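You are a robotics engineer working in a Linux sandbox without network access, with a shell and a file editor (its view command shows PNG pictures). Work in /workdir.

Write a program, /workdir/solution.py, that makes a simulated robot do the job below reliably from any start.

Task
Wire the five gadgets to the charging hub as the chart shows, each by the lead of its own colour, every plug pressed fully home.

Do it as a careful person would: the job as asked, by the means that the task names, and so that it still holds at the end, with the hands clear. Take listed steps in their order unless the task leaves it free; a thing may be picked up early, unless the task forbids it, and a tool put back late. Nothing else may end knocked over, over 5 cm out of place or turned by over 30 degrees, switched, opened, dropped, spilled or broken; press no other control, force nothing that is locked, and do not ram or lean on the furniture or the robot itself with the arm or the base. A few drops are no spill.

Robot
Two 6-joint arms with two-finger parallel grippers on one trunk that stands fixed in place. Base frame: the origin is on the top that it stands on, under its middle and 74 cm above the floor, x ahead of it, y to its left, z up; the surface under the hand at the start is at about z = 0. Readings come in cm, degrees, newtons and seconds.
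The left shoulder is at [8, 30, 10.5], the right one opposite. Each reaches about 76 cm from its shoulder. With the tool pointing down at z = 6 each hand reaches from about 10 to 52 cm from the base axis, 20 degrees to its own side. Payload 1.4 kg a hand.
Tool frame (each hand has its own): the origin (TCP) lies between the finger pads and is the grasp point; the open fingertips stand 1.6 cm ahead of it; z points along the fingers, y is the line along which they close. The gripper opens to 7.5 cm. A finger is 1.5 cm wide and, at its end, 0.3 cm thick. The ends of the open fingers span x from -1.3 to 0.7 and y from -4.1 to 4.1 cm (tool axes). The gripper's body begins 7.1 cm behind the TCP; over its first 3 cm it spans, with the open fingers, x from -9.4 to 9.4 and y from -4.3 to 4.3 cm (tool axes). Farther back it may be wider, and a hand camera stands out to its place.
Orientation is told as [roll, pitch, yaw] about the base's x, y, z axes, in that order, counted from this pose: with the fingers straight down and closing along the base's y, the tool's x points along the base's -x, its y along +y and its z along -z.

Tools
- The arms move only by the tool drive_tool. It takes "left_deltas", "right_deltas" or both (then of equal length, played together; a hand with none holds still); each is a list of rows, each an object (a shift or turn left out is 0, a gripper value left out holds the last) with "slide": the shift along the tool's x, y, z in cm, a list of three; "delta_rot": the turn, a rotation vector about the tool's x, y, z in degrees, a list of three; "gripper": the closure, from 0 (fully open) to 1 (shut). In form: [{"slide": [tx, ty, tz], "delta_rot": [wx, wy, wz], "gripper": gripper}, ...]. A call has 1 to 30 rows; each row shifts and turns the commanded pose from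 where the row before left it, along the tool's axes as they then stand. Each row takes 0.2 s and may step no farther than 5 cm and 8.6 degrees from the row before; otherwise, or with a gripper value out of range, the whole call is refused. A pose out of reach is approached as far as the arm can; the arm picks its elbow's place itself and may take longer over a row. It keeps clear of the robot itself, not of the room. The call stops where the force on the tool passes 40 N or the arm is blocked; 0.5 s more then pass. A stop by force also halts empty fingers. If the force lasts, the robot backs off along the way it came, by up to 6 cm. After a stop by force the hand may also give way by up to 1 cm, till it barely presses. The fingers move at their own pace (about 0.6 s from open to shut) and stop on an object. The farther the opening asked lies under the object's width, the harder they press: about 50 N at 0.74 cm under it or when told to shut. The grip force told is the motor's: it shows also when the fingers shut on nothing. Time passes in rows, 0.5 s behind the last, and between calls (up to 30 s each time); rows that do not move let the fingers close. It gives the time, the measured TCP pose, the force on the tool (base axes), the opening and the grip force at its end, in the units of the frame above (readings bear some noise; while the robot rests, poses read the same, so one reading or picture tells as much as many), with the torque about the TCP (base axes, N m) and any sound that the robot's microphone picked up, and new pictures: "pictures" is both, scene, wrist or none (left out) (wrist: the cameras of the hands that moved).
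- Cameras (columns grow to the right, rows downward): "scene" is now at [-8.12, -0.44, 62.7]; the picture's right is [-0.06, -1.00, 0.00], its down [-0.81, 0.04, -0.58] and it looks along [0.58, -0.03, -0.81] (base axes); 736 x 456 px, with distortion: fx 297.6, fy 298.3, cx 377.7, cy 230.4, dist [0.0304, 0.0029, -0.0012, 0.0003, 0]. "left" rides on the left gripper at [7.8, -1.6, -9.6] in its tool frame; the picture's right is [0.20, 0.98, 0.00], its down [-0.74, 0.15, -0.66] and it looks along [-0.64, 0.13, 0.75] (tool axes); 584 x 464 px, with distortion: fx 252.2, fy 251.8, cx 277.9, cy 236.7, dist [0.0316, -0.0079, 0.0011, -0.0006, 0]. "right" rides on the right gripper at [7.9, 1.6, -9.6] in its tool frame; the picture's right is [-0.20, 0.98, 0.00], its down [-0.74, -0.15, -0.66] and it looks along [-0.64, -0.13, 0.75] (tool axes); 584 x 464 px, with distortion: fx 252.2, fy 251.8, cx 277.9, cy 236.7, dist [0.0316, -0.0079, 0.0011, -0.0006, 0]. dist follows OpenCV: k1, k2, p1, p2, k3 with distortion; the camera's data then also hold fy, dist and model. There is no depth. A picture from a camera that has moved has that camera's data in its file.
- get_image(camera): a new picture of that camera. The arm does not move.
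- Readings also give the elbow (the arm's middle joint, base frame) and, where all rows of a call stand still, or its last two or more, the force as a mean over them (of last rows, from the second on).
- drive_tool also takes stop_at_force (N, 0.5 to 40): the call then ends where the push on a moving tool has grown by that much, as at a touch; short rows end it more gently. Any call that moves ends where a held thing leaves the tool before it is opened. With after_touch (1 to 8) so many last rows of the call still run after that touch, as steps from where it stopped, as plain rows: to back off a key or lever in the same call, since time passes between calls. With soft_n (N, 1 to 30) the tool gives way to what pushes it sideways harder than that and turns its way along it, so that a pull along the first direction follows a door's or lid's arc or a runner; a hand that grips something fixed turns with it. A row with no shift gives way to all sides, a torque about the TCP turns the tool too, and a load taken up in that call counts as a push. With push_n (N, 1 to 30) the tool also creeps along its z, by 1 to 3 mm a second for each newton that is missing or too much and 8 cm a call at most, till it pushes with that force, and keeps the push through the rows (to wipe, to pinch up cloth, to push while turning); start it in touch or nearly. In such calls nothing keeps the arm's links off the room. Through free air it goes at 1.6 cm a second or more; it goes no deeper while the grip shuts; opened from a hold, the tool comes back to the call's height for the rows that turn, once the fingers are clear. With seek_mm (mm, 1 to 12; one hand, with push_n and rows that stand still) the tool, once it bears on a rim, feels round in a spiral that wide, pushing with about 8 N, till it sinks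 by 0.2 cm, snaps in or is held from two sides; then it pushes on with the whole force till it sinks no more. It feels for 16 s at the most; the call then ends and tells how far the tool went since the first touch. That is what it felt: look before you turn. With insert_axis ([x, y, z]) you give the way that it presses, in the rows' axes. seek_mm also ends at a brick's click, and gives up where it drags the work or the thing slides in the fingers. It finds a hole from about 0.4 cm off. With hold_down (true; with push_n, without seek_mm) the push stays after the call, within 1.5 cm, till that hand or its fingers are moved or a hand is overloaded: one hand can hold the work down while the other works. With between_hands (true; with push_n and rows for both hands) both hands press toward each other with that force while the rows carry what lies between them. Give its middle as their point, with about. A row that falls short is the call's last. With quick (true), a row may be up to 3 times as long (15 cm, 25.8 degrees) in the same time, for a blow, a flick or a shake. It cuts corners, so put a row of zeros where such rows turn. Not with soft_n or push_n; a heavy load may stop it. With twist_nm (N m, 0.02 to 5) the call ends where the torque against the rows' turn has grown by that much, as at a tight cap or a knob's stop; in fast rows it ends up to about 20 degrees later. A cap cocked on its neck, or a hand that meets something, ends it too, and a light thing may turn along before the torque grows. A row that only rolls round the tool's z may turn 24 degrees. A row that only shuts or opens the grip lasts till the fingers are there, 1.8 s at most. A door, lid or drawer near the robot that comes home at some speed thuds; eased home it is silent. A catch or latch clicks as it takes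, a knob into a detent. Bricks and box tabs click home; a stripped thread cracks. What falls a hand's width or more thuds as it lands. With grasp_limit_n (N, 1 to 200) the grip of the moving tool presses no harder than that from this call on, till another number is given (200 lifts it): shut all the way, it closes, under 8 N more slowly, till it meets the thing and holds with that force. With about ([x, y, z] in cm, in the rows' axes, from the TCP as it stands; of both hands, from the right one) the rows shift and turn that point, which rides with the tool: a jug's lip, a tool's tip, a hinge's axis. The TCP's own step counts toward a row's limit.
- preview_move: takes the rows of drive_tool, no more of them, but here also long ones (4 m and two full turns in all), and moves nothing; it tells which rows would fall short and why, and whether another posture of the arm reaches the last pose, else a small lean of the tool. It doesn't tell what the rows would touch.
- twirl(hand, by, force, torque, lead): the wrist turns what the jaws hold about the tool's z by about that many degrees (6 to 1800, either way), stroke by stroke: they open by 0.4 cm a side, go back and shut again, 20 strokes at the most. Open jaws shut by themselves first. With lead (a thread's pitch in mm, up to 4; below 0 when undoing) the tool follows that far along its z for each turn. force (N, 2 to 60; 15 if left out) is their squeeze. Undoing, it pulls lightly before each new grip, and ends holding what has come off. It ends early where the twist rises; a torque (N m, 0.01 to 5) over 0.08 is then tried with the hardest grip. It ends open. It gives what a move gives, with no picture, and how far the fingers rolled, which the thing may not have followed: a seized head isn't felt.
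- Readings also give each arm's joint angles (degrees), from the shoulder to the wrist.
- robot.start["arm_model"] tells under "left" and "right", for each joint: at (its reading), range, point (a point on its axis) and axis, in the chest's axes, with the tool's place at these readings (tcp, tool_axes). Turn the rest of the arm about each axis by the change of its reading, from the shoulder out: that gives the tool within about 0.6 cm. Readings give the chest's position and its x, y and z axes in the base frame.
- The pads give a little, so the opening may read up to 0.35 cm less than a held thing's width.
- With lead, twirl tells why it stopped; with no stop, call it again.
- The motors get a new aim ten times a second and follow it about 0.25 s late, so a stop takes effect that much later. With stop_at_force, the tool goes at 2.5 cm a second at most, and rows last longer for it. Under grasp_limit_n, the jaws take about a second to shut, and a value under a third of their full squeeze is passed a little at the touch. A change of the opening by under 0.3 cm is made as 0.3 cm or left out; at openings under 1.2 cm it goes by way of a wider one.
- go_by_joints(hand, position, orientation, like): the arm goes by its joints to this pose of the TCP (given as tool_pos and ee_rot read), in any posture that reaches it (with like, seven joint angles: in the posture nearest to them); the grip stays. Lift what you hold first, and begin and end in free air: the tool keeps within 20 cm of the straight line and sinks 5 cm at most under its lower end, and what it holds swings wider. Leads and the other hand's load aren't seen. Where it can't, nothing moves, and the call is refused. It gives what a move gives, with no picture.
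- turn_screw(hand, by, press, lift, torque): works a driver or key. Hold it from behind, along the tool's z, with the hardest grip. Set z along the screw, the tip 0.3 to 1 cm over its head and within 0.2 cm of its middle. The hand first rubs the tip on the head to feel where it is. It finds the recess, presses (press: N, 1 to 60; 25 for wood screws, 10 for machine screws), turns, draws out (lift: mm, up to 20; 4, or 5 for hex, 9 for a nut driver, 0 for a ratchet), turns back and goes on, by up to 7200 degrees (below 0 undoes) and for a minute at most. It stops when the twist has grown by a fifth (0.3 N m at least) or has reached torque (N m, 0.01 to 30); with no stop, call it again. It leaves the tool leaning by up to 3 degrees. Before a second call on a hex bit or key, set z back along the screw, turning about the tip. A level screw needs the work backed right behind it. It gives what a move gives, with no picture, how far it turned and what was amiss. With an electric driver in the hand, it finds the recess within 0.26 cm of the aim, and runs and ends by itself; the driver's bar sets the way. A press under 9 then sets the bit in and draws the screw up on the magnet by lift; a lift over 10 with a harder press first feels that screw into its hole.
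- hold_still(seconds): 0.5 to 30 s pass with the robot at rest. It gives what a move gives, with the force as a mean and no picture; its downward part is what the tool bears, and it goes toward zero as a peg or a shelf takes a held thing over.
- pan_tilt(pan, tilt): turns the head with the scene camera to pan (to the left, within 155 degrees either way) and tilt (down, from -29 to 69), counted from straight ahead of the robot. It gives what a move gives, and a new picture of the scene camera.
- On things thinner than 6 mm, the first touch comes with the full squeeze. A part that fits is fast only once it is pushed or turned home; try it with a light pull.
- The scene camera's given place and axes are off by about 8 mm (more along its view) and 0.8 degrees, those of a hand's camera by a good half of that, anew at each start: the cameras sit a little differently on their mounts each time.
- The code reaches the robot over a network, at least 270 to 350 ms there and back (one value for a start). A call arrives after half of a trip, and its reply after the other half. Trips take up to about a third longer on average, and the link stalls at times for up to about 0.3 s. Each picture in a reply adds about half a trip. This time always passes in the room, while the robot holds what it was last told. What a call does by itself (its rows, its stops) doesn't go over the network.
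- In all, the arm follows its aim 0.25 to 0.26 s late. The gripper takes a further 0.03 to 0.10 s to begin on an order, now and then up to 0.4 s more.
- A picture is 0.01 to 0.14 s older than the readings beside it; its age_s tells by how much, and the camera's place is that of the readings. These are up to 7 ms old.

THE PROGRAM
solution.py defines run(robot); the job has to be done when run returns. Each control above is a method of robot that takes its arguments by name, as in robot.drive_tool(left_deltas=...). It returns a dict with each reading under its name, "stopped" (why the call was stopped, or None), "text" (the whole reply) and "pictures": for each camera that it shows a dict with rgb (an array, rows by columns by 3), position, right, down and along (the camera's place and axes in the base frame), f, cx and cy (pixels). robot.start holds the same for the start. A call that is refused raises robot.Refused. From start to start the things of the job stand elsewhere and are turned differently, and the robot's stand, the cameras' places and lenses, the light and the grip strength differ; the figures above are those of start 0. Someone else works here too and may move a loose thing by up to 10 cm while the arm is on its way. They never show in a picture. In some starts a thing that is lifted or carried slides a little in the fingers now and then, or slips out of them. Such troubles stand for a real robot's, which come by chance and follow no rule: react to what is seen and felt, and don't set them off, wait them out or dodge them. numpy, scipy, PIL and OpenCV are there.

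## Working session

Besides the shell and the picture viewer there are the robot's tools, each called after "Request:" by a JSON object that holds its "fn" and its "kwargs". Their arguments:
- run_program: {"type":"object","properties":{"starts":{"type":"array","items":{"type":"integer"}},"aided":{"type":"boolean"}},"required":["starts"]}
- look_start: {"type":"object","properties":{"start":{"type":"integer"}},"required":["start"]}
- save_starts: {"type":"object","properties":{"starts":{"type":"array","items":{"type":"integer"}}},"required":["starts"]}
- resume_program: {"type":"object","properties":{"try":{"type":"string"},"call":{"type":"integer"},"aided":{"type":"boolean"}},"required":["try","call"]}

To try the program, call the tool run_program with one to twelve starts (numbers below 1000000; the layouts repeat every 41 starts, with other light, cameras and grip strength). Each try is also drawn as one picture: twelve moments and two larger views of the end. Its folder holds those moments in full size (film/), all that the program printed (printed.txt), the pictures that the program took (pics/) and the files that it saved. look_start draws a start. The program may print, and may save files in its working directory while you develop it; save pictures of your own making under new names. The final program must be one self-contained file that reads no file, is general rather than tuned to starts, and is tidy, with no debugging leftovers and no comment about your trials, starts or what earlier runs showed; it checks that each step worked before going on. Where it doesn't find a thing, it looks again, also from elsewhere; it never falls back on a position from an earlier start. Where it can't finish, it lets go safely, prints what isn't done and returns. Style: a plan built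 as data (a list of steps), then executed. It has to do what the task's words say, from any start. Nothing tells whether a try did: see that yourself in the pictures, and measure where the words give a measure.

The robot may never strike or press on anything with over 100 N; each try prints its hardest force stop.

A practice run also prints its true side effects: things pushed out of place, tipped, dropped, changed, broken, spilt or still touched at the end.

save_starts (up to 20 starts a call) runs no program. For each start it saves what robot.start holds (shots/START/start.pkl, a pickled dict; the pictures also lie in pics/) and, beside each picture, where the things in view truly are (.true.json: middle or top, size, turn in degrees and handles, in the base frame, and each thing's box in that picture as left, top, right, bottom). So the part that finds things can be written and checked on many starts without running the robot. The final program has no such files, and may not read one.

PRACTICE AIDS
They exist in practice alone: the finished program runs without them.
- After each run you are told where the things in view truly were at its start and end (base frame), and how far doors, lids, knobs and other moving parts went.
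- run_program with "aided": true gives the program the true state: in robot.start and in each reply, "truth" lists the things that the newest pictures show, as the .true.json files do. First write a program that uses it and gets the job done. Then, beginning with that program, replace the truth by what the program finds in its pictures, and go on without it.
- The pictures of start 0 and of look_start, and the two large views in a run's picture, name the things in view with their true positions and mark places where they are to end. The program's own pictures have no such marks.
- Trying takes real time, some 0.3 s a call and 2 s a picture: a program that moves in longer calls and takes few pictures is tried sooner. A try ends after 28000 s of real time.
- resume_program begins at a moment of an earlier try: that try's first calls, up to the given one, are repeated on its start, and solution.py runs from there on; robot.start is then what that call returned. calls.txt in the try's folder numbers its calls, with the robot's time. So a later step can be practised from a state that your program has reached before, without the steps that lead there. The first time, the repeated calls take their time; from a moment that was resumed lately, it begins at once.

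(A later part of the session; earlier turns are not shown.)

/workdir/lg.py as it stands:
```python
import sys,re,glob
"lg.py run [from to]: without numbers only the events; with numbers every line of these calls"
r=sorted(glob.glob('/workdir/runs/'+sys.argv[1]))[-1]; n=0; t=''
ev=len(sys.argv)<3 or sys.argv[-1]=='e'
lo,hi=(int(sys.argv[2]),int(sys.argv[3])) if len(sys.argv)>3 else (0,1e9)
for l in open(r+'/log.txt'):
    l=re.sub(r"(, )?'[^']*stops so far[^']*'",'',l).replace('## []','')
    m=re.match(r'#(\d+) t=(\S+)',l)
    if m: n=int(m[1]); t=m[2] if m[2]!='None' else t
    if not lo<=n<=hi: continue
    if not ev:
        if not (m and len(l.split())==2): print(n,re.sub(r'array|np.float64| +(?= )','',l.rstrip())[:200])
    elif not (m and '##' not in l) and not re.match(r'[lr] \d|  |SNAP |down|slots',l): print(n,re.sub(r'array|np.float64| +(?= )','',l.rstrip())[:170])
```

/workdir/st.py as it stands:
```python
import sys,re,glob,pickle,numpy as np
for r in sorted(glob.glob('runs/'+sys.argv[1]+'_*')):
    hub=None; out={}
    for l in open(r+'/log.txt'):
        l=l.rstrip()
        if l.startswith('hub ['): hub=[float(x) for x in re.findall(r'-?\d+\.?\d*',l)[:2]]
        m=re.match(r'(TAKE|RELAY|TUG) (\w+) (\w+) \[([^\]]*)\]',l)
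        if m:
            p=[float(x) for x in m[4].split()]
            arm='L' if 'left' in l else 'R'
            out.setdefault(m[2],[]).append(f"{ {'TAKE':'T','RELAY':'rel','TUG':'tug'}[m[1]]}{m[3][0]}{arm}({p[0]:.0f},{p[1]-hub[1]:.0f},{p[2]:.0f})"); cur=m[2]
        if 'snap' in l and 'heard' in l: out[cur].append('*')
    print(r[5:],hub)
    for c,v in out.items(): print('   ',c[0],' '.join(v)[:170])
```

Request:
{"fn": "run_program", "kwargs": {"starts": [369,377,378,379,380,383,387,393,400,403,407,396]}}

```text
start 369: the program ran to its end; ended at 970 s after 367 calls; force stops 0; side effects: none; picture: runs/054_start369/film.png
truly, at the start (base frame, cm): red lead middle [21.7, 26.8, 0.2]; red small plug middle [23.9, 40.2, 0.6], turned 0.0 degrees; blue lead middle [30.1, 24.4, 0.2]; blue wide plug middle [29.6, 34.5, 0.5], turned -10.0 degrees; blue small plug middle [33.9, 33.6, 0.5], turned -10.0 degrees; white lead middle [24.0, -9.8, 0.2]; white wide plug middle [21.2, -0.1, 0.5], turned 4.0 degrees; white small plug middle [25.6, 0.0, 0.5], turned 4.0 degrees; yellow lead middle [15.7, -26.2, 0.2]; yellow wide plug middle [13.3, -12.3, 0.5], turned 1.0 degrees; yellow small plug middle [17.7, -12.2, 0.6], turned 1.0 degrees; green lead middle [35.9, -27.3, 0.2]; green wide plug middle [37.0, -13.8, 0.5], turned 12.0 degrees; green small plug middle [41.3, -13.0, 0.5], turned 12.0 degrees; emergency lantern middle [45.6, -22.6, 7.5], turned -85.0 degrees; pocket radio middle [45.0, 32.5, 4.3], turned -94.0 degrees
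truly, at the end (base frame, cm): red lead middle [34.4, 16.1, 2.0]; red wide plug middle [42.0, 4.5, 2.7], turned -91.0 degrees; red small plug middle [44.2, 32.5, 2.8], turned -90.0 degrees; blue lead middle [33.3, 14.9, 1.7]; blue wide plug middle [42.0, 11.7, 2.8], turned -91.0 degrees; blue small plug middle [41.5, 20.6, 2.8], turned -88.0 degrees; white lead middle [33.3, -8.3, 1.6]; white wide plug middle [42.0, -2.7, 2.9], turned -89.0 degrees; white small plug middle [43.5, -12.3, 2.8], turned -90.0 degrees; yellow lead middle [30.6, -7.0, 1.4]; yellow wide plug middle [42.0, 8.1, 2.8], turned -89.0 degrees; yellow small plug middle [41.9, -22.5, 2.8], turned -89.0 degrees; green lead middle [30.7, -16.9, 1.1]; green wide plug middle [42.0, 0.9, 2.8], turned -89.0 degrees; green small plug middle [41.2, -35.9, 2.8], turned -91.0 degrees
All five gadgets are wired to the hub.

start 377: the program ran to its end; ended at 1268 s after 497 calls; force stops 0; side effects: none; picture: runs/054_start377/film.png
truly, at the start (base frame, cm): red lead middle [26.0, 13.5, 0.2]; red wide plug middle [21.4, 25.3, 0.5], turned 29.0 degrees; red small plug middle [25.2, 27.4, 0.6], turned 29.0 degrees; blue lead middle [36.2, 23.8, 0.2]; blue wide plug middle [31.6, 32.5, 0.5], turned 22.0 degrees; blue small plug middle [35.8, 34.0, 0.5], turned 22.0 degrees; white lead middle [32.5, 0.3, 0.4]; white wide plug middle [34.1, 4.7, 0.5], turned 27.0 degrees; white small plug middle [38.1, 6.5, 0.5], turned 27.0 degrees; yellow lead middle [20.8, -18.3, 0.2]; yellow wide plug middle [11.0, -8.2, 0.5], turned 35.0 degrees; yellow small plug middle [14.6, -5.6, 0.6], turned 35.0 degrees; green lead middle [34.2, -17.3, 0.2]; green wide plug middle [31.8, -3.2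, 0.5], turned 15.0 degrees; green small plug middle [36.1, -2.2, 0.5], turned 15.0 degrees; pocket radio middle [46.1, 33.3, 4.3], turned -68.0 degrees
truly, at the end (base frame, cm): red lead middle [34.1, 18.8, 1.5]; red wide plug middle [42.0, 4.5, 2.8], turned -91.0 degrees; red small plug middle [44.2, 32.5, 2.8], turned -90.0 degrees; blue lead middle [33.2, 15.3, 1.4]; blue wide plug middle [42.0, 11.7, 2.8], turned -91.0 degrees; blue small plug middle [41.5, 20.4, 2.8], turned -90.0 degrees; white lead middle [34.4, -4.4, 1.8]; white wide plug middle [42.0, -2.8, 2.9], turned -88.0 degrees; white small plug middle [43.5, -11.7, 2.8], turned -90.0 degrees; yellow lead middle [30.8, -7.9, 1.3]; yellow wide plug middle [42.0, 8.1, 2.8], turned -90.0 degrees; yellow small plug middle [42.0, -23.5, 2.8], turned -90.0 degrees; green lead middle [30.7, -16.3, 1.3]; green wide plug middle [42.0, 0.9, 2.8], turned -90.0 degrees; green small plug middle [41.2, -35.3, 2.8], turned -90.0 degrees
All five gadgets are wired to the hub.

start 378: the program ran to its end; ended at 1224 s after 488 calls; force stops 0; side effects: none; picture: runs/054_start378/film.png
truly, at the start (base frame, cm): red lead middle [29.7, 34.3, 0.2]; red wide plug middle [28.4, 44.7, 0.5], turned 37.0 degrees; red small plug middle [31.9, 47.4, 0.6], turned 37.0 degrees; blue lead middle [33.8, 14.8, 0.2]; blue wide plug middle [29.1, 23.7, 0.5], turned 15.0 degrees; blue small plug middle [33.4, 24.7, 0.5], turned 15.0 degrees; white lead middle [33.1, -3.1, 0.2]; white wide plug middle [28.6, 5.8, 0.5], turned 17.0 degrees; white small plug middle [32.9, 7.0, 0.5], turned 17.0 degrees; yellow lead middle [16.8, -36.3, 0.2]; yellow wide plug middle [22.7, -23.5, 0.5], turned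 -34.0 degrees; yellow small plug middle [26.4, -26.0, 0.6], turned -34.0 degrees; green lead middle [30.9, -33.4, 0.2]; green wide plug middle [32.3, -18.4, 0.5], turned -14.0 degrees; green small plug middle [36.5, -19.6, 0.5], turned -14.0 degrees; emergency lantern middle [45.7, -23.9, 7.5], turned -94.0 degrees
truly, at the end (base frame, cm): red lead middle [33.8, 17.3, 1.8]; red wide plug middle [42.0, 4.5, 2.9], turned -90.0 degrees; red small plug middle [44.2, 30.6, 2.8], turned -89.0 degrees; blue lead middle [33.2, 15.6, 1.4]; blue wide plug middle [42.0, 11.7, 2.8], turned -91.0 degrees; blue small plug middle [41.5, 20.5, 2.8], turned -88.0 degrees; white lead middle [33.2, -7.4, 1.5]; white wide plug middle [42.0, -2.7, 2.8], turned -90.0 degrees; white small plug middle [43.5, -11.5, 2.8], turned -90.0 degrees; yellow lead middle [31.0, -8.8, 1.1]; yellow wide plug middle [42.0, 8.1, 2.8], turned -90.0 degrees; yellow small plug middle [42.0, -23.7, 2.8], turned -90.0 degrees; green lead middle [32.7, -17.2, 1.3]; green wide plug middle [42.0, 0.9, 2.8], turned 91.0 degrees; green small plug middle [41.2, -35.2, 2.8], turned 89.0 degrees
All five gadgets are wired to the hub.

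start 379: the program ran to its end; ended at 1191 s after 470 calls; force stops 0; side effects: none; picture: runs/054_start379/film.png
truly, at the start (base frame, cm): red lead middle [23.3, 24.7, 0.2]; red wide plug middle [27.6, 37.7, 0.5], turned -30.0 degrees; red small plug middle [31.4, 35.4, 0.6], turned -30.0 degrees; blue lead middle [33.7, 18.4, 0.2]; blue wide plug middle [28.2, 26.9, 0.5], turned 21.0 degrees; blue small plug middle [32.3, 28.3, 0.5], turned 21.0 degrees; white lead middle [22.3, -6.9, 0.2]; white wide plug middle [20.9, 3.2, 0.5], turned -5.0 degrees; white small plug middle [25.3, 2.7, 0.5], turned -5.0 degrees; yellow lead middle [18.7, -29.9, 0.2]; yellow wide plug middle [17.2, -15.9, 0.5], turned -3.0 degrees; yellow small plug middle [21.6, -16.1, 0.6], turned -3.0 degrees; green lead middle [30.2, -22.7, 0.2]; green wide plug middle [31.0, -7.7, 0.5], turned -12.0 degrees; green small plug middle [35.3, -8.7, 0.5], turned -12.0 degrees; pocket radio middle [41.4, 32.7, 4.3], turned -102.0 degrees
truly, at the end (base frame, cm): red lead middle [33.3, 18.9, 2.7]; red wide plug middle [42.0, 4.5, 2.8], turned -90.0 degrees; red small plug middle [44.2, 32.4, 2.8], turned -89.0 degrees; blue lead middle [33.2, 16.0, 1.5]; blue wide plug middle [42.0, 11.7, 2.8], turned -90.0 degrees; blue small plug middle [41.5, 20.6, 2.8], turned -90.0 degrees; white lead middle [33.2, -7.9, 1.5]; white wide plug middle [42.0, -2.7, 2.8], turned -90.0 degrees; white small plug middle [43.5, -11.6, 2.8], turned -90.0 degrees; yellow lead middle [30.7, -7.4, 1.4]; yellow wide plug middle [42.0, 8.1, 2.8], turned -90.0 degrees; yellow small plug middle [41.9, -22.7, 2.8], turned -91.0 degrees; green lead middle [30.4, -17.4, 1.0]; green wide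 plug middle [42.0, 0.9, 2.8], turned -89.0 degrees; green small plug middle [41.2, -35.5, 2.8], turned -91.0 degrees
All five gadgets are wired to the hub.

start 380: the program ran to its end; ended at 1140 s after 420 calls; force stops 0; side effects: none; picture: runs/054_start380/film.png
truly, at the start (base frame, cm): red lead middle [23.0, 41.7, 0.3]; red wide plug middle [21.2, 54.8, 0.5], turned 7.0 degrees; red small plug middle [25.5, 55.3, 0.6], turned 7.0 degrees; blue lead middle [20.8, 38.8, 0.2]; blue wide plug middle [18.3, 48.6, 0.5], turned 2.0 degrees; blue small plug middle [22.7, 48.6, 0.5], turned 2.0 degrees; white lead middle [23.5, 14.4, 0.2]; white wide plug middle [25.1, 24.3, 0.5], turned -22.0 degrees; white small plug middle [29.2, 22.6, 0.5], turned -22.0 degrees; yellow lead middle [10.7, -4.1, 0.2]; yellow wide plug middle [11.8, 9.9, 0.5], turned -14.0 degrees; yellow small plug middle [16.1, 8.9, 0.6], turned -14.0 degrees; green lead middle [32.0, -2.3, 0.2]; green wide plug middle [35.7, 12.2, 0.5], turned -23.0 degrees; green small plug middle [39.7, 10.4, 0.5], turned -23.0 degrees; battery pack middle [43.2, 40.2, 6.9], turned -73.0 degrees
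truly, at the end (base frame, cm): red lead middle [35.8, 37.1, 1.8]; red wide plug middle [42.0, 24.5, 2.8], turned -90.0 degrees; red small plug middle [44.2, 54.4, 2.8], turned -90.0 degrees; blue lead middle [33.3, 35.3, 1.7]; blue wide plug middle [42.0, 31.7, 2.8], turned -90.0 degrees; blue small plug middle [41.5, 40.5, 2.8], turned -89.0 degrees; white lead middle [33.3, 11.8, 1.5]; white wide plug middle [42.0, 17.3, 2.8], turned -90.0 degrees; white small plug middle [43.5, 7.8, 2.8], turned -90.0 degrees; yellow lead middle [30.8, 12.1, 1.0]; yellow wide plug middle [42.0, 28.1, 2.8], turned -90.0 degrees; yellow small plug middle [41.9, -2.4, 2.8], turned -90.0 degrees; green lead middle [30.5, 2.5, 1.0]; green wide plug middle [42.0, 20.8, 2.8], turned -88.0 degrees; green small plug middle [41.2, -15.6, 2.8], turned -91.0 degrees
All five gadgets are wired to the hub.

start 383: the program ran to its end; ended at 1395 s after 537 calls; force stops 0; side effects: none; picture: runs/054_start383/film.png
truly, at the start (base frame, cm): red lead middle [28.0, 13.5, 0.2]; red wide plug middle [19.7, 24.3, 0.5], turned 28.0 degrees; red small plug middle [23.6, 26.4, 0.6], turned 28.0 degrees; blue lead middle [41.2, 23.4, 0.2]; blue wide plug middle [41.4, 33.5, 0.5], turned -14.0 degrees; blue small plug middle [45.6, 32.4, 0.5], turned -14.0 degrees; white lead middle [17.9, -12.1, 0.2]; white wide plug middle [20.1, -2.3, 0.5], turned -25.0 degrees; white small plug middle [24.0, -4.3, 0.5], turned -25.0 degrees; yellow lead middle [19.3, -40.6, 0.2]; yellow wide plug middle [17.5, -26.7, 0.5], turned -2.0 degrees; yellow small plug middle [21.9, -26.8, 0.6], turned -2.0 degrees; green lead middle [38.3, -33.0, 0.2]; green wide plug middle [42.9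, -22.7, 0.5], turned 19.0 degrees; green small plug middle [47.1, -21.4, 0.5], turned 19.0 degrees; emergency lantern middle [46.9, -32.4, 7.5], turned -82.0 degrees
truly, at the end (base frame, cm): red lead middle [35.6, 3.1, 2.2]; red wide plug middle [42.0, -5.5, 2.8], turned 90.0 degrees; red small plug middle [42.2, 19.2, 2.8], turned 102.0 degrees; blue lead middle [33.4, 4.8, 1.6]; blue wide plug middle [42.0, 1.7, 2.8], turned -91.0 degrees; blue small plug middle [41.5, 10.5, 2.8], turned -89.0 degrees; white lead middle [33.2, -18.0, 1.6]; white wide plug middle [42.0, -12.7, 2.9], turned -89.0 degrees; white small plug middle [43.5, -21.9, 2.8], turned -90.0 degrees; yellow lead middle [30.7, -17.3, 1.1]; yellow wide plug middle [42.0, -1.9, 2.8], turned -89.0 degrees; yellow small plug middle [42.0, -32.3, 2.8], turned -90.0 degrees; green lead middle [31.6, -26.4, 0.9]; green wide plug middle [42.0, -9.1, 2.8], turned -89.0 degrees; green small plug middle [41.2, -45.9, 2.8], turned -94.0 degrees
All five gadgets are wired to the hub.

start 387: the program ran to its end; ended at 1110 s after 425 calls; force stops 0; side effects: none; picture: runs/054_start387/film.png
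truly, at the start (base frame, cm): red lead middle [24.3, 20.4, 0.2]; red wide plug middle [23.9, 33.9, 0.5], turned -8.0 degrees; red small plug middle [28.3, 33.4, 0.6], turned -8.0 degrees; blue lead middle [37.9, 10.2, 0.2]; blue wide plug middle [32.5, 18.7, 0.5], turned 20.0 degrees; blue small plug middle [36.7, 20.1, 0.5], turned 20.0 degrees; white lead middle [21.1, -19.0, 0.2]; white wide plug middle [21.5, -8.9, 0.5], turned -15.0 degrees; white small plug middle [25.7, -10.2, 0.5], turned -15.0 degrees; yellow lead middle [27.4, -27.4, 0.3]; yellow wide plug middle [30.2, -14.3, 0.5], turned -10.0 degrees; yellow small plug middle [34.6, -15.0, 0.6], turned -10.0 degrees; green lead middle [32.0, -36.4, 0.2]; green wide plug middle [29.3, -21.8, 0.5], turned 7.0 degrees; green small plug middle [33.7, -21.4, 0.5], turned 7.0 degrees; pocket radio middle [44.7, 29.7, 4.3], turned -82.0 degrees
truly, at the end (base frame, cm): red lead middle [34.6, 12.5, 3.1]; red wide plug middle [42.0, -0.5, 2.9], turned -90.0 degrees; red small plug middle [44.2, 29.5, 2.8], turned -89.0 degrees; blue lead middle [33.3, 11.4, 1.2]; blue wide plug middle [42.0, 6.7, 2.8], turned -91.0 degrees; blue small plug middle [41.5, 16.5, 2.8], turned -88.0 degrees; white lead middle [33.2, -13.2, 1.5]; white wide plug middle [42.0, -7.7, 2.8], turned -90.0 degrees; white small plug middle [43.4, -17.3, 2.8], turned -90.0 degrees; yellow lead middle [31.1, -12.4, 1.3]; yellow wide plug middle [42.0, 3.1, 2.8], turned -89.0 degrees; yellow small plug middle [42.0, -27.6, 2.8], turned -90.0 degrees; green lead middle [31.0, -20.1, 1.0]; green wide plug middle [42.0, -4.1, 2.8], turned -91.0 degrees; green small plug middle [41.2, -40.1, 2.8], turned -92.0 degrees
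All five gadgets are wired to the hub.

start 393: the program ran to its end; ended at 1520 s after 580 calls; force stops 0; side effects: none; picture: runs/054_start393/film.png
truly, at the start (base frame, cm): red lead middle [19.0, 6.6, 0.2]; red wide plug middle [9.2, 16.0, 0.5], turned 37.0 degrees; red small plug middle [12.7, 18.7, 0.6], turned 37.0 degrees; blue lead middle [29.6, 2.9, 0.2]; blue wide plug middle [27.5, 12.8, 0.5], turned -1.0 degrees; blue small plug middle [31.9, 12.6, 0.5], turned -1.0 degrees; white lead middle [23.0, -19.1, 0.2]; white wide plug middle [16.9, -11.2, 0.5], turned 27.0 degrees; white small plug middle [20.7, -9.3, 0.5], turned 23.0 degrees; yellow lead middle [16.0, -43.8, 0.3]; yellow wide plug middle [19.0, -29.5, 0.5], turned -23.0 degrees; yellow small plug middle [23.7, -32.5, 0.6], turned -18.0 degrees; green lead middle [25.2, -27.8, 0.3]; green wide plug middle [29.0, -13.2, 0.5], turned -24.0 degrees; green small plug middle [33.1, -15.0, 0.5], turned -22.0 degrees; wifi router middle [42.8, -19.8, 7.3], turned -91.0 degrees
truly, at the end (base frame, cm): red lead middle [33.7, 9.0, 2.3]; red wide plug middle [42.0, -5.5, 2.8], turned -90.0 degrees; red small plug middle [44.2, 22.5, 2.8], turned -90.0 degrees; blue lead middle [33.2, 5.4, 1.7]; blue wide plug middle [42.0, 1.7, 2.9], turned -90.0 degrees; blue small plug middle [41.5, 10.5, 2.8], turned -89.0 degrees; white lead middle [34.8, -15.9, 2.8]; white wide plug middle [42.0, -12.7, 2.8], turned 91.0 degrees; white small plug middle [43.3, -21.9, 2.7], turned 89.0 degrees; yellow lead middle [30.5, -17.1, 1.1]; yellow wide plug middle [42.0, -1.9, 2.8], turned -89.0 degrees; yellow small plug middle [41.9, -32.3, 2.8], turned -92.0 degrees; green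 lead middle [29.9, -26.2, 1.2]; green wide plug middle [42.0, -9.1, 2.8], turned -90.0 degrees; green small plug middle [40.9, -43.9, 2.8], turned -98.0 degrees
All five gadgets are wired to the hub.

start 400: the program ran to its end; ended at 1187 s after 448 calls; force stops 0; side effects: none; picture: runs/054_start400/film.png
truly, at the start (base frame, cm): red lead middle [23.1, 30.3, 0.2]; blue lead middle [31.4, 17.0, 0.2]; blue wide plug middle [27.9, 25.0, 0.5], turned 1.0 degrees; blue small plug middle [32.3, 24.9, 0.5], turned 1.0 degrees; white lead middle [39.3, 3.0, 0.2]; white wide plug middle [33.7, 11.3, 0.5], turned 24.0 degrees; white small plug middle [37.8, 13.0, 0.5], turned 24.0 degrees; yellow lead middle [27.9, -30.2, 0.2]; yellow wide plug middle [20.4, -18.3, 0.5], turned 23.0 degrees; yellow small plug middle [24.5, -16.6, 0.6], turned 23.0 degrees; green lead middle [23.6, -24.2, 0.5]; green wide plug middle [29.9, -10.8, 0.5], turned -35.0 degrees; green small plug middle [33.4, -13.4, 0.5], turned -35.0 degrees; pocket radio middle [43.3, 34.7, 4.3], turned -80.0 degrees; emergency lantern middle [47.3, -22.0, 7.5], turned -91.0 degrees; battery pack middle [46.5, 21.7, 6.9], turned -80.0 degrees
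truly, at the end (base frame, cm): red lead middle [38.1, 16.4, 1.6]; red wide plug middle [42.0, 4.5, 2.9], turned -90.0 degrees; red small plug middle [44.2, 34.7, 2.8], turned -90.0 degrees; blue lead middle [36.5, 14.0, 1.9]; blue wide plug middle [42.0, 11.7, 2.8], turned -91.0 degrees; blue small plug middle [41.5, 21.8, 2.8], turned -89.0 degrees; white lead middle [33.3, -7.8, 1.4]; white wide plug middle [42.0, -2.7, 2.8], turned -90.0 degrees; white small plug middle [43.5, -12.3, 2.8], turned -91.0 degrees; yellow lead middle [30.5, -7.1, 1.3]; yellow wide plug middle [42.0, 8.1, 2.9], turned -90.0 degrees; yellow small plug middle [42.0, -21.9, 2.8], turned -91.0 degrees; green lead middle [33.7, -16.4, 1.6]; green wide plug middle [42.0, 0.9, 2.8], turned -89.0 degrees; green small plug middle [41.0, -34.1, 2.8], turned -99.0 degrees
All five gadgets are wired to the hub.

start 403: the program ran to its end; ended at 1215 s after 452 calls; force stops 0; side effects: none; picture: runs/054_start403/film.png
truly, at the start (base frame, cm): red lead middle [27.7, 28.4, 0.6]; red wide plug middle [31.3, 41.3, 0.5], turned -24.0 degrees; red small plug middle [35.3, 39.5, 0.6], turned -24.0 degrees; blue lead middle [27.2, 19.2, 0.2]; blue wide plug middle [22.9, 28.4, 0.5], turned 13.0 degrees; blue small plug middle [27.2, 29.2, 0.5], turned 13.0 degrees; white lead middle [24.6, -0.5, 0.2]; white wide plug middle [20.0, 8.5, 0.5], turned 15.0 degrees; white small plug middle [24.3, 9.5, 0.5], turned 15.0 degrees; yellow lead middle [20.2, -29.2, 0.2]; yellow wide plug middle [14.8, -16.3, 0.5], turned 14.0 degrees; yellow small plug middle [19.0, -15.2, 0.6], turned 14.0 degrees; green lead middle [29.1, -12.2, 0.2]; green wide plug middle [33.0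, 2.4, 0.5], turned -23.0 degrees; green small plug middle [37.0, 0.5, 0.5], turned -23.0 degrees; battery pack middle [40.6, 20.9, 6.9], turned -66.0 degrees
truly, at the end (base frame, cm): red lead middle [35.5, 18.9, 1.7]; red wide plug middle [42.0, 4.5, 2.8], turned -91.0 degrees; red small plug middle [44.2, 33.4, 2.8], turned -89.0 degrees; blue lead middle [33.0, 16.9, 1.6]; blue wide plug middle [42.0, 11.7, 2.8], turned -90.0 degrees; blue small plug middle [41.5, 20.4, 2.7], turned -89.0 degrees; white lead middle [33.2, -8.0, 1.6]; white wide plug middle [42.0, -2.7, 2.9], turned -90.0 degrees; white small plug middle [43.5, -12.0, 2.8], turned -90.0 degrees; yellow lead middle [30.8, -7.8, 1.3]; yellow wide plug middle [41.9, 8.1, 2.9], turned -90.0 degrees; yellow small plug middle [41.9, -23.6, 2.8], turned -91.0 degrees; green lead middle [30.3, -17.2, 0.9]; green wide plug middle [42.0, 0.9, 2.8], turned -89.0 degrees; green small plug middle [41.2, -35.3, 2.8], turned -92.0 degrees
All five gadgets are wired to the hub.

start 407: the program ran to its end; ended at 1331 s after 504 calls; force stops 0; side effects: none; picture: runs/054_start407/film.png
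truly, at the start (base frame, cm): red lead middle [8.3, 60.6, 0.2]; red wide plug middle [9.8, 74.1, 0.5], turned -16.0 degrees; red small plug middle [14.0, 72.9, 0.6], turned -16.0 degrees; blue lead middle [29.9, 59.3, 0.2]; blue wide plug middle [27.6, 69.1, 0.5], turned 0.0 degrees; blue small plug middle [32.0, 69.0, 0.5], turned 0.0 degrees; white lead middle [30.9, 31.4, 0.2]; white wide plug middle [31.8, 39.1, 0.5], turned 14.0 degrees; white small plug middle [36.0, 40.0, 0.5], turned 14.0 degrees; yellow lead middle [19.6, 2.5, 0.3]; yellow wide plug middle [22.7, 16.5, 0.5], turned -20.0 degrees; yellow small plug middle [26.2, 14.6, 0.6], turned -24.0 degrees; green lead middle [26.8, 14.4, 0.2]; green wide plug middle [31.8, 28.7, 0.5], turned -28.0 degrees; green small plug middle [35.6, 26.4, 0.5], turned -28.0 degrees; wifi router middle [42.6, 28.4, 7.3], turned -92.0 degrees
truly, at the end (base frame, cm): red lead middle [38.1, 56.8, 1.7]; red wide plug middle [42.0, 44.5, 2.9], turned -89.0 degrees; red small plug middle [44.2, 73.3, 2.8], turned -89.0 degrees; blue lead middle [34.0, 53.7, 1.6]; blue wide plug middle [42.0, 51.7, 2.8], turned -91.0 degrees; blue small plug middle [41.5, 60.6, 2.8], turned -86.0 degrees; white lead middle [34.0, 34.9, 1.5]; white wide plug middle [42.0, 37.3, 2.9], turned -89.0 degrees; white small plug middle [43.5, 27.9, 2.8], turned -90.0 degrees; yellow lead middle [30.9, 32.5, 1.2]; yellow wide plug middle [42.0, 48.1, 2.9], turned -89.0 degrees; yellow small plug middle [42.0, 17.9, 2.8], turned -90.0 degrees; green lead middle [30.5, 22.4, 0.9]; green wide plug middle [42.0, 40.9, 2.8], turned -89.0 degrees; green small plug middle [41.2, 4.2, 2.8], turned -93.0 degrees
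All five gadgets are wired to the hub.

start 396: the program ran to its end; ended at 1231 s after 442 calls; force stops 0; side effects: none; picture: runs/054_start396/film.png
truly, at the start (base frame, cm): red lead middle [31.8, 32.4, 0.2]; red wide plug middle [32.7, 42.1, 0.5], turned 32.0 degrees; red small plug middle [36.5, 44.5, 0.6], turned 32.0 degrees; blue lead middle [30.2, 16.8, 0.2]; blue wide plug middle [30.9, 26.9, 0.5], turned -17.0 degrees; blue small plug middle [35.1, 25.5, 0.5], turned -17.0 degrees; white lead middle [35.8, -1.8, 0.2]; white wide plug middle [33.6, 8.1, 0.5], turned 0.0 degrees; white small plug middle [38.0, 8.0, 0.5], turned 0.0 degrees; yellow lead middle [24.3, -31.2, 0.4]; yellow wide plug middle [18.7, -18.3, 0.5], turned 15.0 degrees; yellow small plug middle [23.0, -17.2, 0.6], turned 14.0 degrees; green lead middle [28.1, -24.6, 0.3]; green wide plug middle [31.4, -10.1, 0.5], turned -21.0 degrees; green small plug middle [35.5, -11.6, 0.5], turned -21.0 degrees; pocket radio middle [44.1, 33.7, 4.3], turned -99.0 degrees
truly, at the end (base frame, cm): red lead middle [30.6, 31.2, 0.7]; red wide plug middle [33.3, 30.6, 0.7], turned 164.0 degrees; red small plug middle [44.1, 33.5, 2.8], turned -90.0 degrees; blue lead middle [33.3, 15.7, 1.7]; blue wide plug middle [42.0, 11.7, 2.8], turned -91.0 degrees; blue small plug middle [41.5, 21.2, 2.8], turned -89.0 degrees; white lead middle [33.2, -7.7, 1.4]; white wide plug middle [42.0, -2.7, 2.8], turned -89.0 degrees; white small plug middle [43.5, -11.4, 2.8], turned -90.0 degrees; yellow lead middle [30.9, -6.9, 1.8]; yellow wide plug middle [42.0, 8.1, 2.9], turned -90.0 degrees; yellow small plug middle [42.0, -22.5, 2.8], turned -91.0 degrees; green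 lead middle [30.0, -16.7, 1.1]; green wide plug middle [42.0, 0.9, 2.9], turned -89.0 degrees; green small plug middle [41.2, -34.0, 2.8], turned -94.0 degrees
Not done: plug the red lead into port 3
```

```bash
cd /workdir && cp -r parts parts_054 && python3 st.py 054; python3 lg.py 054_start396 | grep -v "^ *[0-9]* *  plugs" | grep -n -i "red\|TROUBLE" | head -70
```

```text
054_start369 [47.3, 4.59]
    g TgR(35,-35,60) * ThR(30,-30,71) *
    b TgL(34,31,79) * ThL(30,29,63) *
    w TgR(25,-3,98) * ThR(21,-3,106) *
    r TgL(24,37,81) * ThL(20,37,84) *
    y TgR(18,-16,91) * relhL(13,-16,90) relhR(24,-12,50) ThR(27,-8,37) *
054_start377 [47.09, 4.52]
    w TgR(26,-15,42) * relhL(30,-7,138) ThR(35,-1,122) *
    g TgR(30,-22,61) * ThR(25,-20,92) *
    b TgL(35,16,-16) * ThL(37,24,3) *
    r TgL(33,24,76) * ThL(37,34,41) *
    y TgR(38,-20,59) * ThR(33,-18,51) *
054_start378 [47.24, 4.77]
    g TgR(34,-33,16) * ThR(31,-25,46) *
    b TgL(28,7,28) * ThL(35,26,42) *
    w TgR(28,-15,-0) * ThR(32,-4,68) *
    y tuggR(-10,-58,499) TgR(31,-3,55) * ThR(28,1,57) *
    r TgL(37,21,67) * ThL(37,24,36) *
054_start379 [47.37, 4.58]
    g TgR(39,-22,61) * ThR(33,-21,69) *
    r TgL(32,32,58) * ThL(28,34,52) *
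    b TgL(29,10,32) * relhL(24,29,87) ThL(34,29,49) *
    w TgR(25,-1,84) * ThR(21,0,109) *
    y relgR(21,-20,71) TgR(29,-22,36) * relhL(17,-17,77) relhL(24,-13,49) ThR(24,-10,54) *
054_start380 [47.36, 24.58]
    g TgR(36,-24,-18) * ThL(40,-20,-18) *
    w TgR(30,-1,68) * relhL(26,1,86) ThL(36,-1,47) *
    y TgR(27,-19,53) * relhL(18,-6,67) ThL(27,-5,48) *
    r TgL(25,32,97) * ThL(21,32,95) *
    b TgL(23,26,91) * ThL(18,26,106) *
054_start383 [47.25, -5.47]
    b tughL(44,31,621) TgL(38,21,20) * ThL(34,28,42) *
    g tughR(44,-19,468) TgR(36,-40,50) * ThR(36,-36,62) *
    y TgR(36,-21,55) * ThR(31,-18,55) *
    w TgR(25,2,60) * ThR(21,3,113) *
    r TgL(33,33,21) * ThR(40,30,62) relhR(39,30,90) ThR(36,28,58) *
054_start387 [47.12, -0.41]
    y tuggR(35,-13,80) TgR(34,-24,54) * ThR(28,-18,61) *
    g tuggR(34,-21,96) TgR(31,-30,71) * relhR(22,-32,113) ThR(30,-24,65) *
    b TgL(37,29,17) * ThL(35,34,49) *
    r TgL(28,35,80) * ThL(24,36,77) *
    w TgR(36,-13,46) * ThR(35,-6,46) *
054_start393 [47.34, -5.4]
    g TgR(33,-31,56) * ThR(30,-27,44) *
    b TgR(32,20,88) * ThL(31,27,61) *
    y TgR(37,-22,54) * ThR(31,-18,52) *
    w TgR(20,3,46) TgR(21,4,29) ThR(35,-21,35) * relgR(36,-16,-87) TgR(36,-19,-14) *
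    r TgL(37,32,42) * ThL(34,37,30) *
054_start396 [47.26, 4.61]
    w TgR(28,-6,29) * ThR(28,0,81) *
    g TgR(28,-20,78) * ThR(25,-18,88) *
    r relgL(24,27,121) TgL(35,27,69) * relhL(22,34,156)
    b TgL(36,22,71) * ThL(31,24,41) *
    y TgR(36,0,-9) * ThR(35,6,67) *
054_start400 [47.24, 4.6]
    w TgR(38,-11,17) * ThR(35,-4,45) *
    g TgR(31,-14,57) tuggR(31,-14,57) TgR(34,-17,60) * ThR(39,-35,44) *
    b relgL(32,22,89) TgL(35,27,63) * ThR(28,22,69) *
    r relgL(37,29,117) relgL(31,-2,141) TgL(31,16,9) * ThL(27,30,75) *
    y TgR(24,-20,111) * ThR(20,-22,111) *
054_start403 [47.39, 4.61]
    g TgR(38,-3,60) * ThR(34,-1,70) *
    r TgL(36,36,62) * ThL(32,38,60) *
    b TgL(35,29,48) * ThL(31,34,60) *
    w TgR(24,6,100) TgR(32,-3,-1) * ThR(30,4,78) *
    y TgR(36,-22,70) * ThR(29,-20,68) *
054_start407 [47.4, 44.71]
    g TgL(34,-32,19) * ThL(32,-27,35) *
    w TgL(35,-1,-0) * ThL(36,6,91) *
    b TgL(32,2,74) TgL(31,20,32) * ThL(26,27,80) *
    y TgL(38,-25,29) * ThL(38,-21,12) *
    r TgL(14,29,71) * tughL(11,29,486) ThL(20,25,140) *
11:44 PUSH red [44.01 33.66 -9.42] [48.41 34. 0. ] left
12:46 check_gadget red [0.66 0.16] 0.42 13377
102:222 STEP plug the red lead into the pocket radio
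103:226 STATE red [ 35.8 45.53 121.78] False 0.1 False False [ 32.07 43.2 120.95]
104:226 LAY red gadget [ 24.69 25.37 118.18] left 0 {'gadget': ([ 35.92, 41.56, 100.34]), 'hub': ([31.59, 40.75, 99.51])} 9.561554090084687
106:231 #231 t=631.0 ## ['stopped in row 1 (left hand): the held thing left the tool; the commanded pose is now the measured one']
109:242 STATE red [ 34.09 38.17 118.34] False 0.09 False True [ 29.15 43.83 103.88]
110:242 LAY red gadget [ 18.1 25.94 106.34] right 42 {'gadget': ([28.16, 32.56, 60. ]), 'hub': ([24.35, 34.76, 60. ])} 10.372895260444842
114:258 RELAY red gadget [ 24.45 31.59 121.28] [35.26 31.59 45. ] left [-1.4 0. 1.6] [ 0. 0. -1.]
117:274 TAKE red gadget [34.63 31.69 68.54] left
131:294 STEP plug the red lead into port 3
132:298 RELAY red hub [ 21.51 38.76 156.17] [ 35.26 29.76 -60. ] left [-1.3 -0. 1.6] [ 0. 0. -1.]
135:313 TROUBLE no hand can get at the red plug for the hub
136:313 STEP plug the red lead into port 3
137:314 TROUBLE no hand can get at the red plug for the hub
138:314 STEP plug the red lead into port 3
139:315 TROUBLE no hand can get at the red plug for the hub
140:315 STEP plug the red lead into port 3
141:316 TROUBLE no hand can get at the red plug for the hub
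210:429 STEP plug the red lead into port 3
211:430 TROUBLE no hand can get at the red plug for the hub
212:430 STEP plug the red lead into port 3
213:431 TROUBLE no hand can get at the red plug for the hub
214:431 STEP plug the red lead into port 3
215:432 TROUBLE no hand can get at the red plug for the hub
216:432 STEP plug the red lead into port 3
217:433 TROUBLE no hand can get at the red plug for the hub
223:436 STEP plug the red lead into port 3
224:437 TROUBLE no hand can get at the red plug for the hub
225:437 STEP plug the red lead into port 3
226:438 TROUBLE no hand can get at the red plug for the hub
227:438 STEP plug the red lead into port 3
228:439 TROUBLE no hand can get at the red plug for the hub
229:439 STEP plug the red lead into port 3
230:440 TROUBLE no hand can get at the red plug for the hub
```

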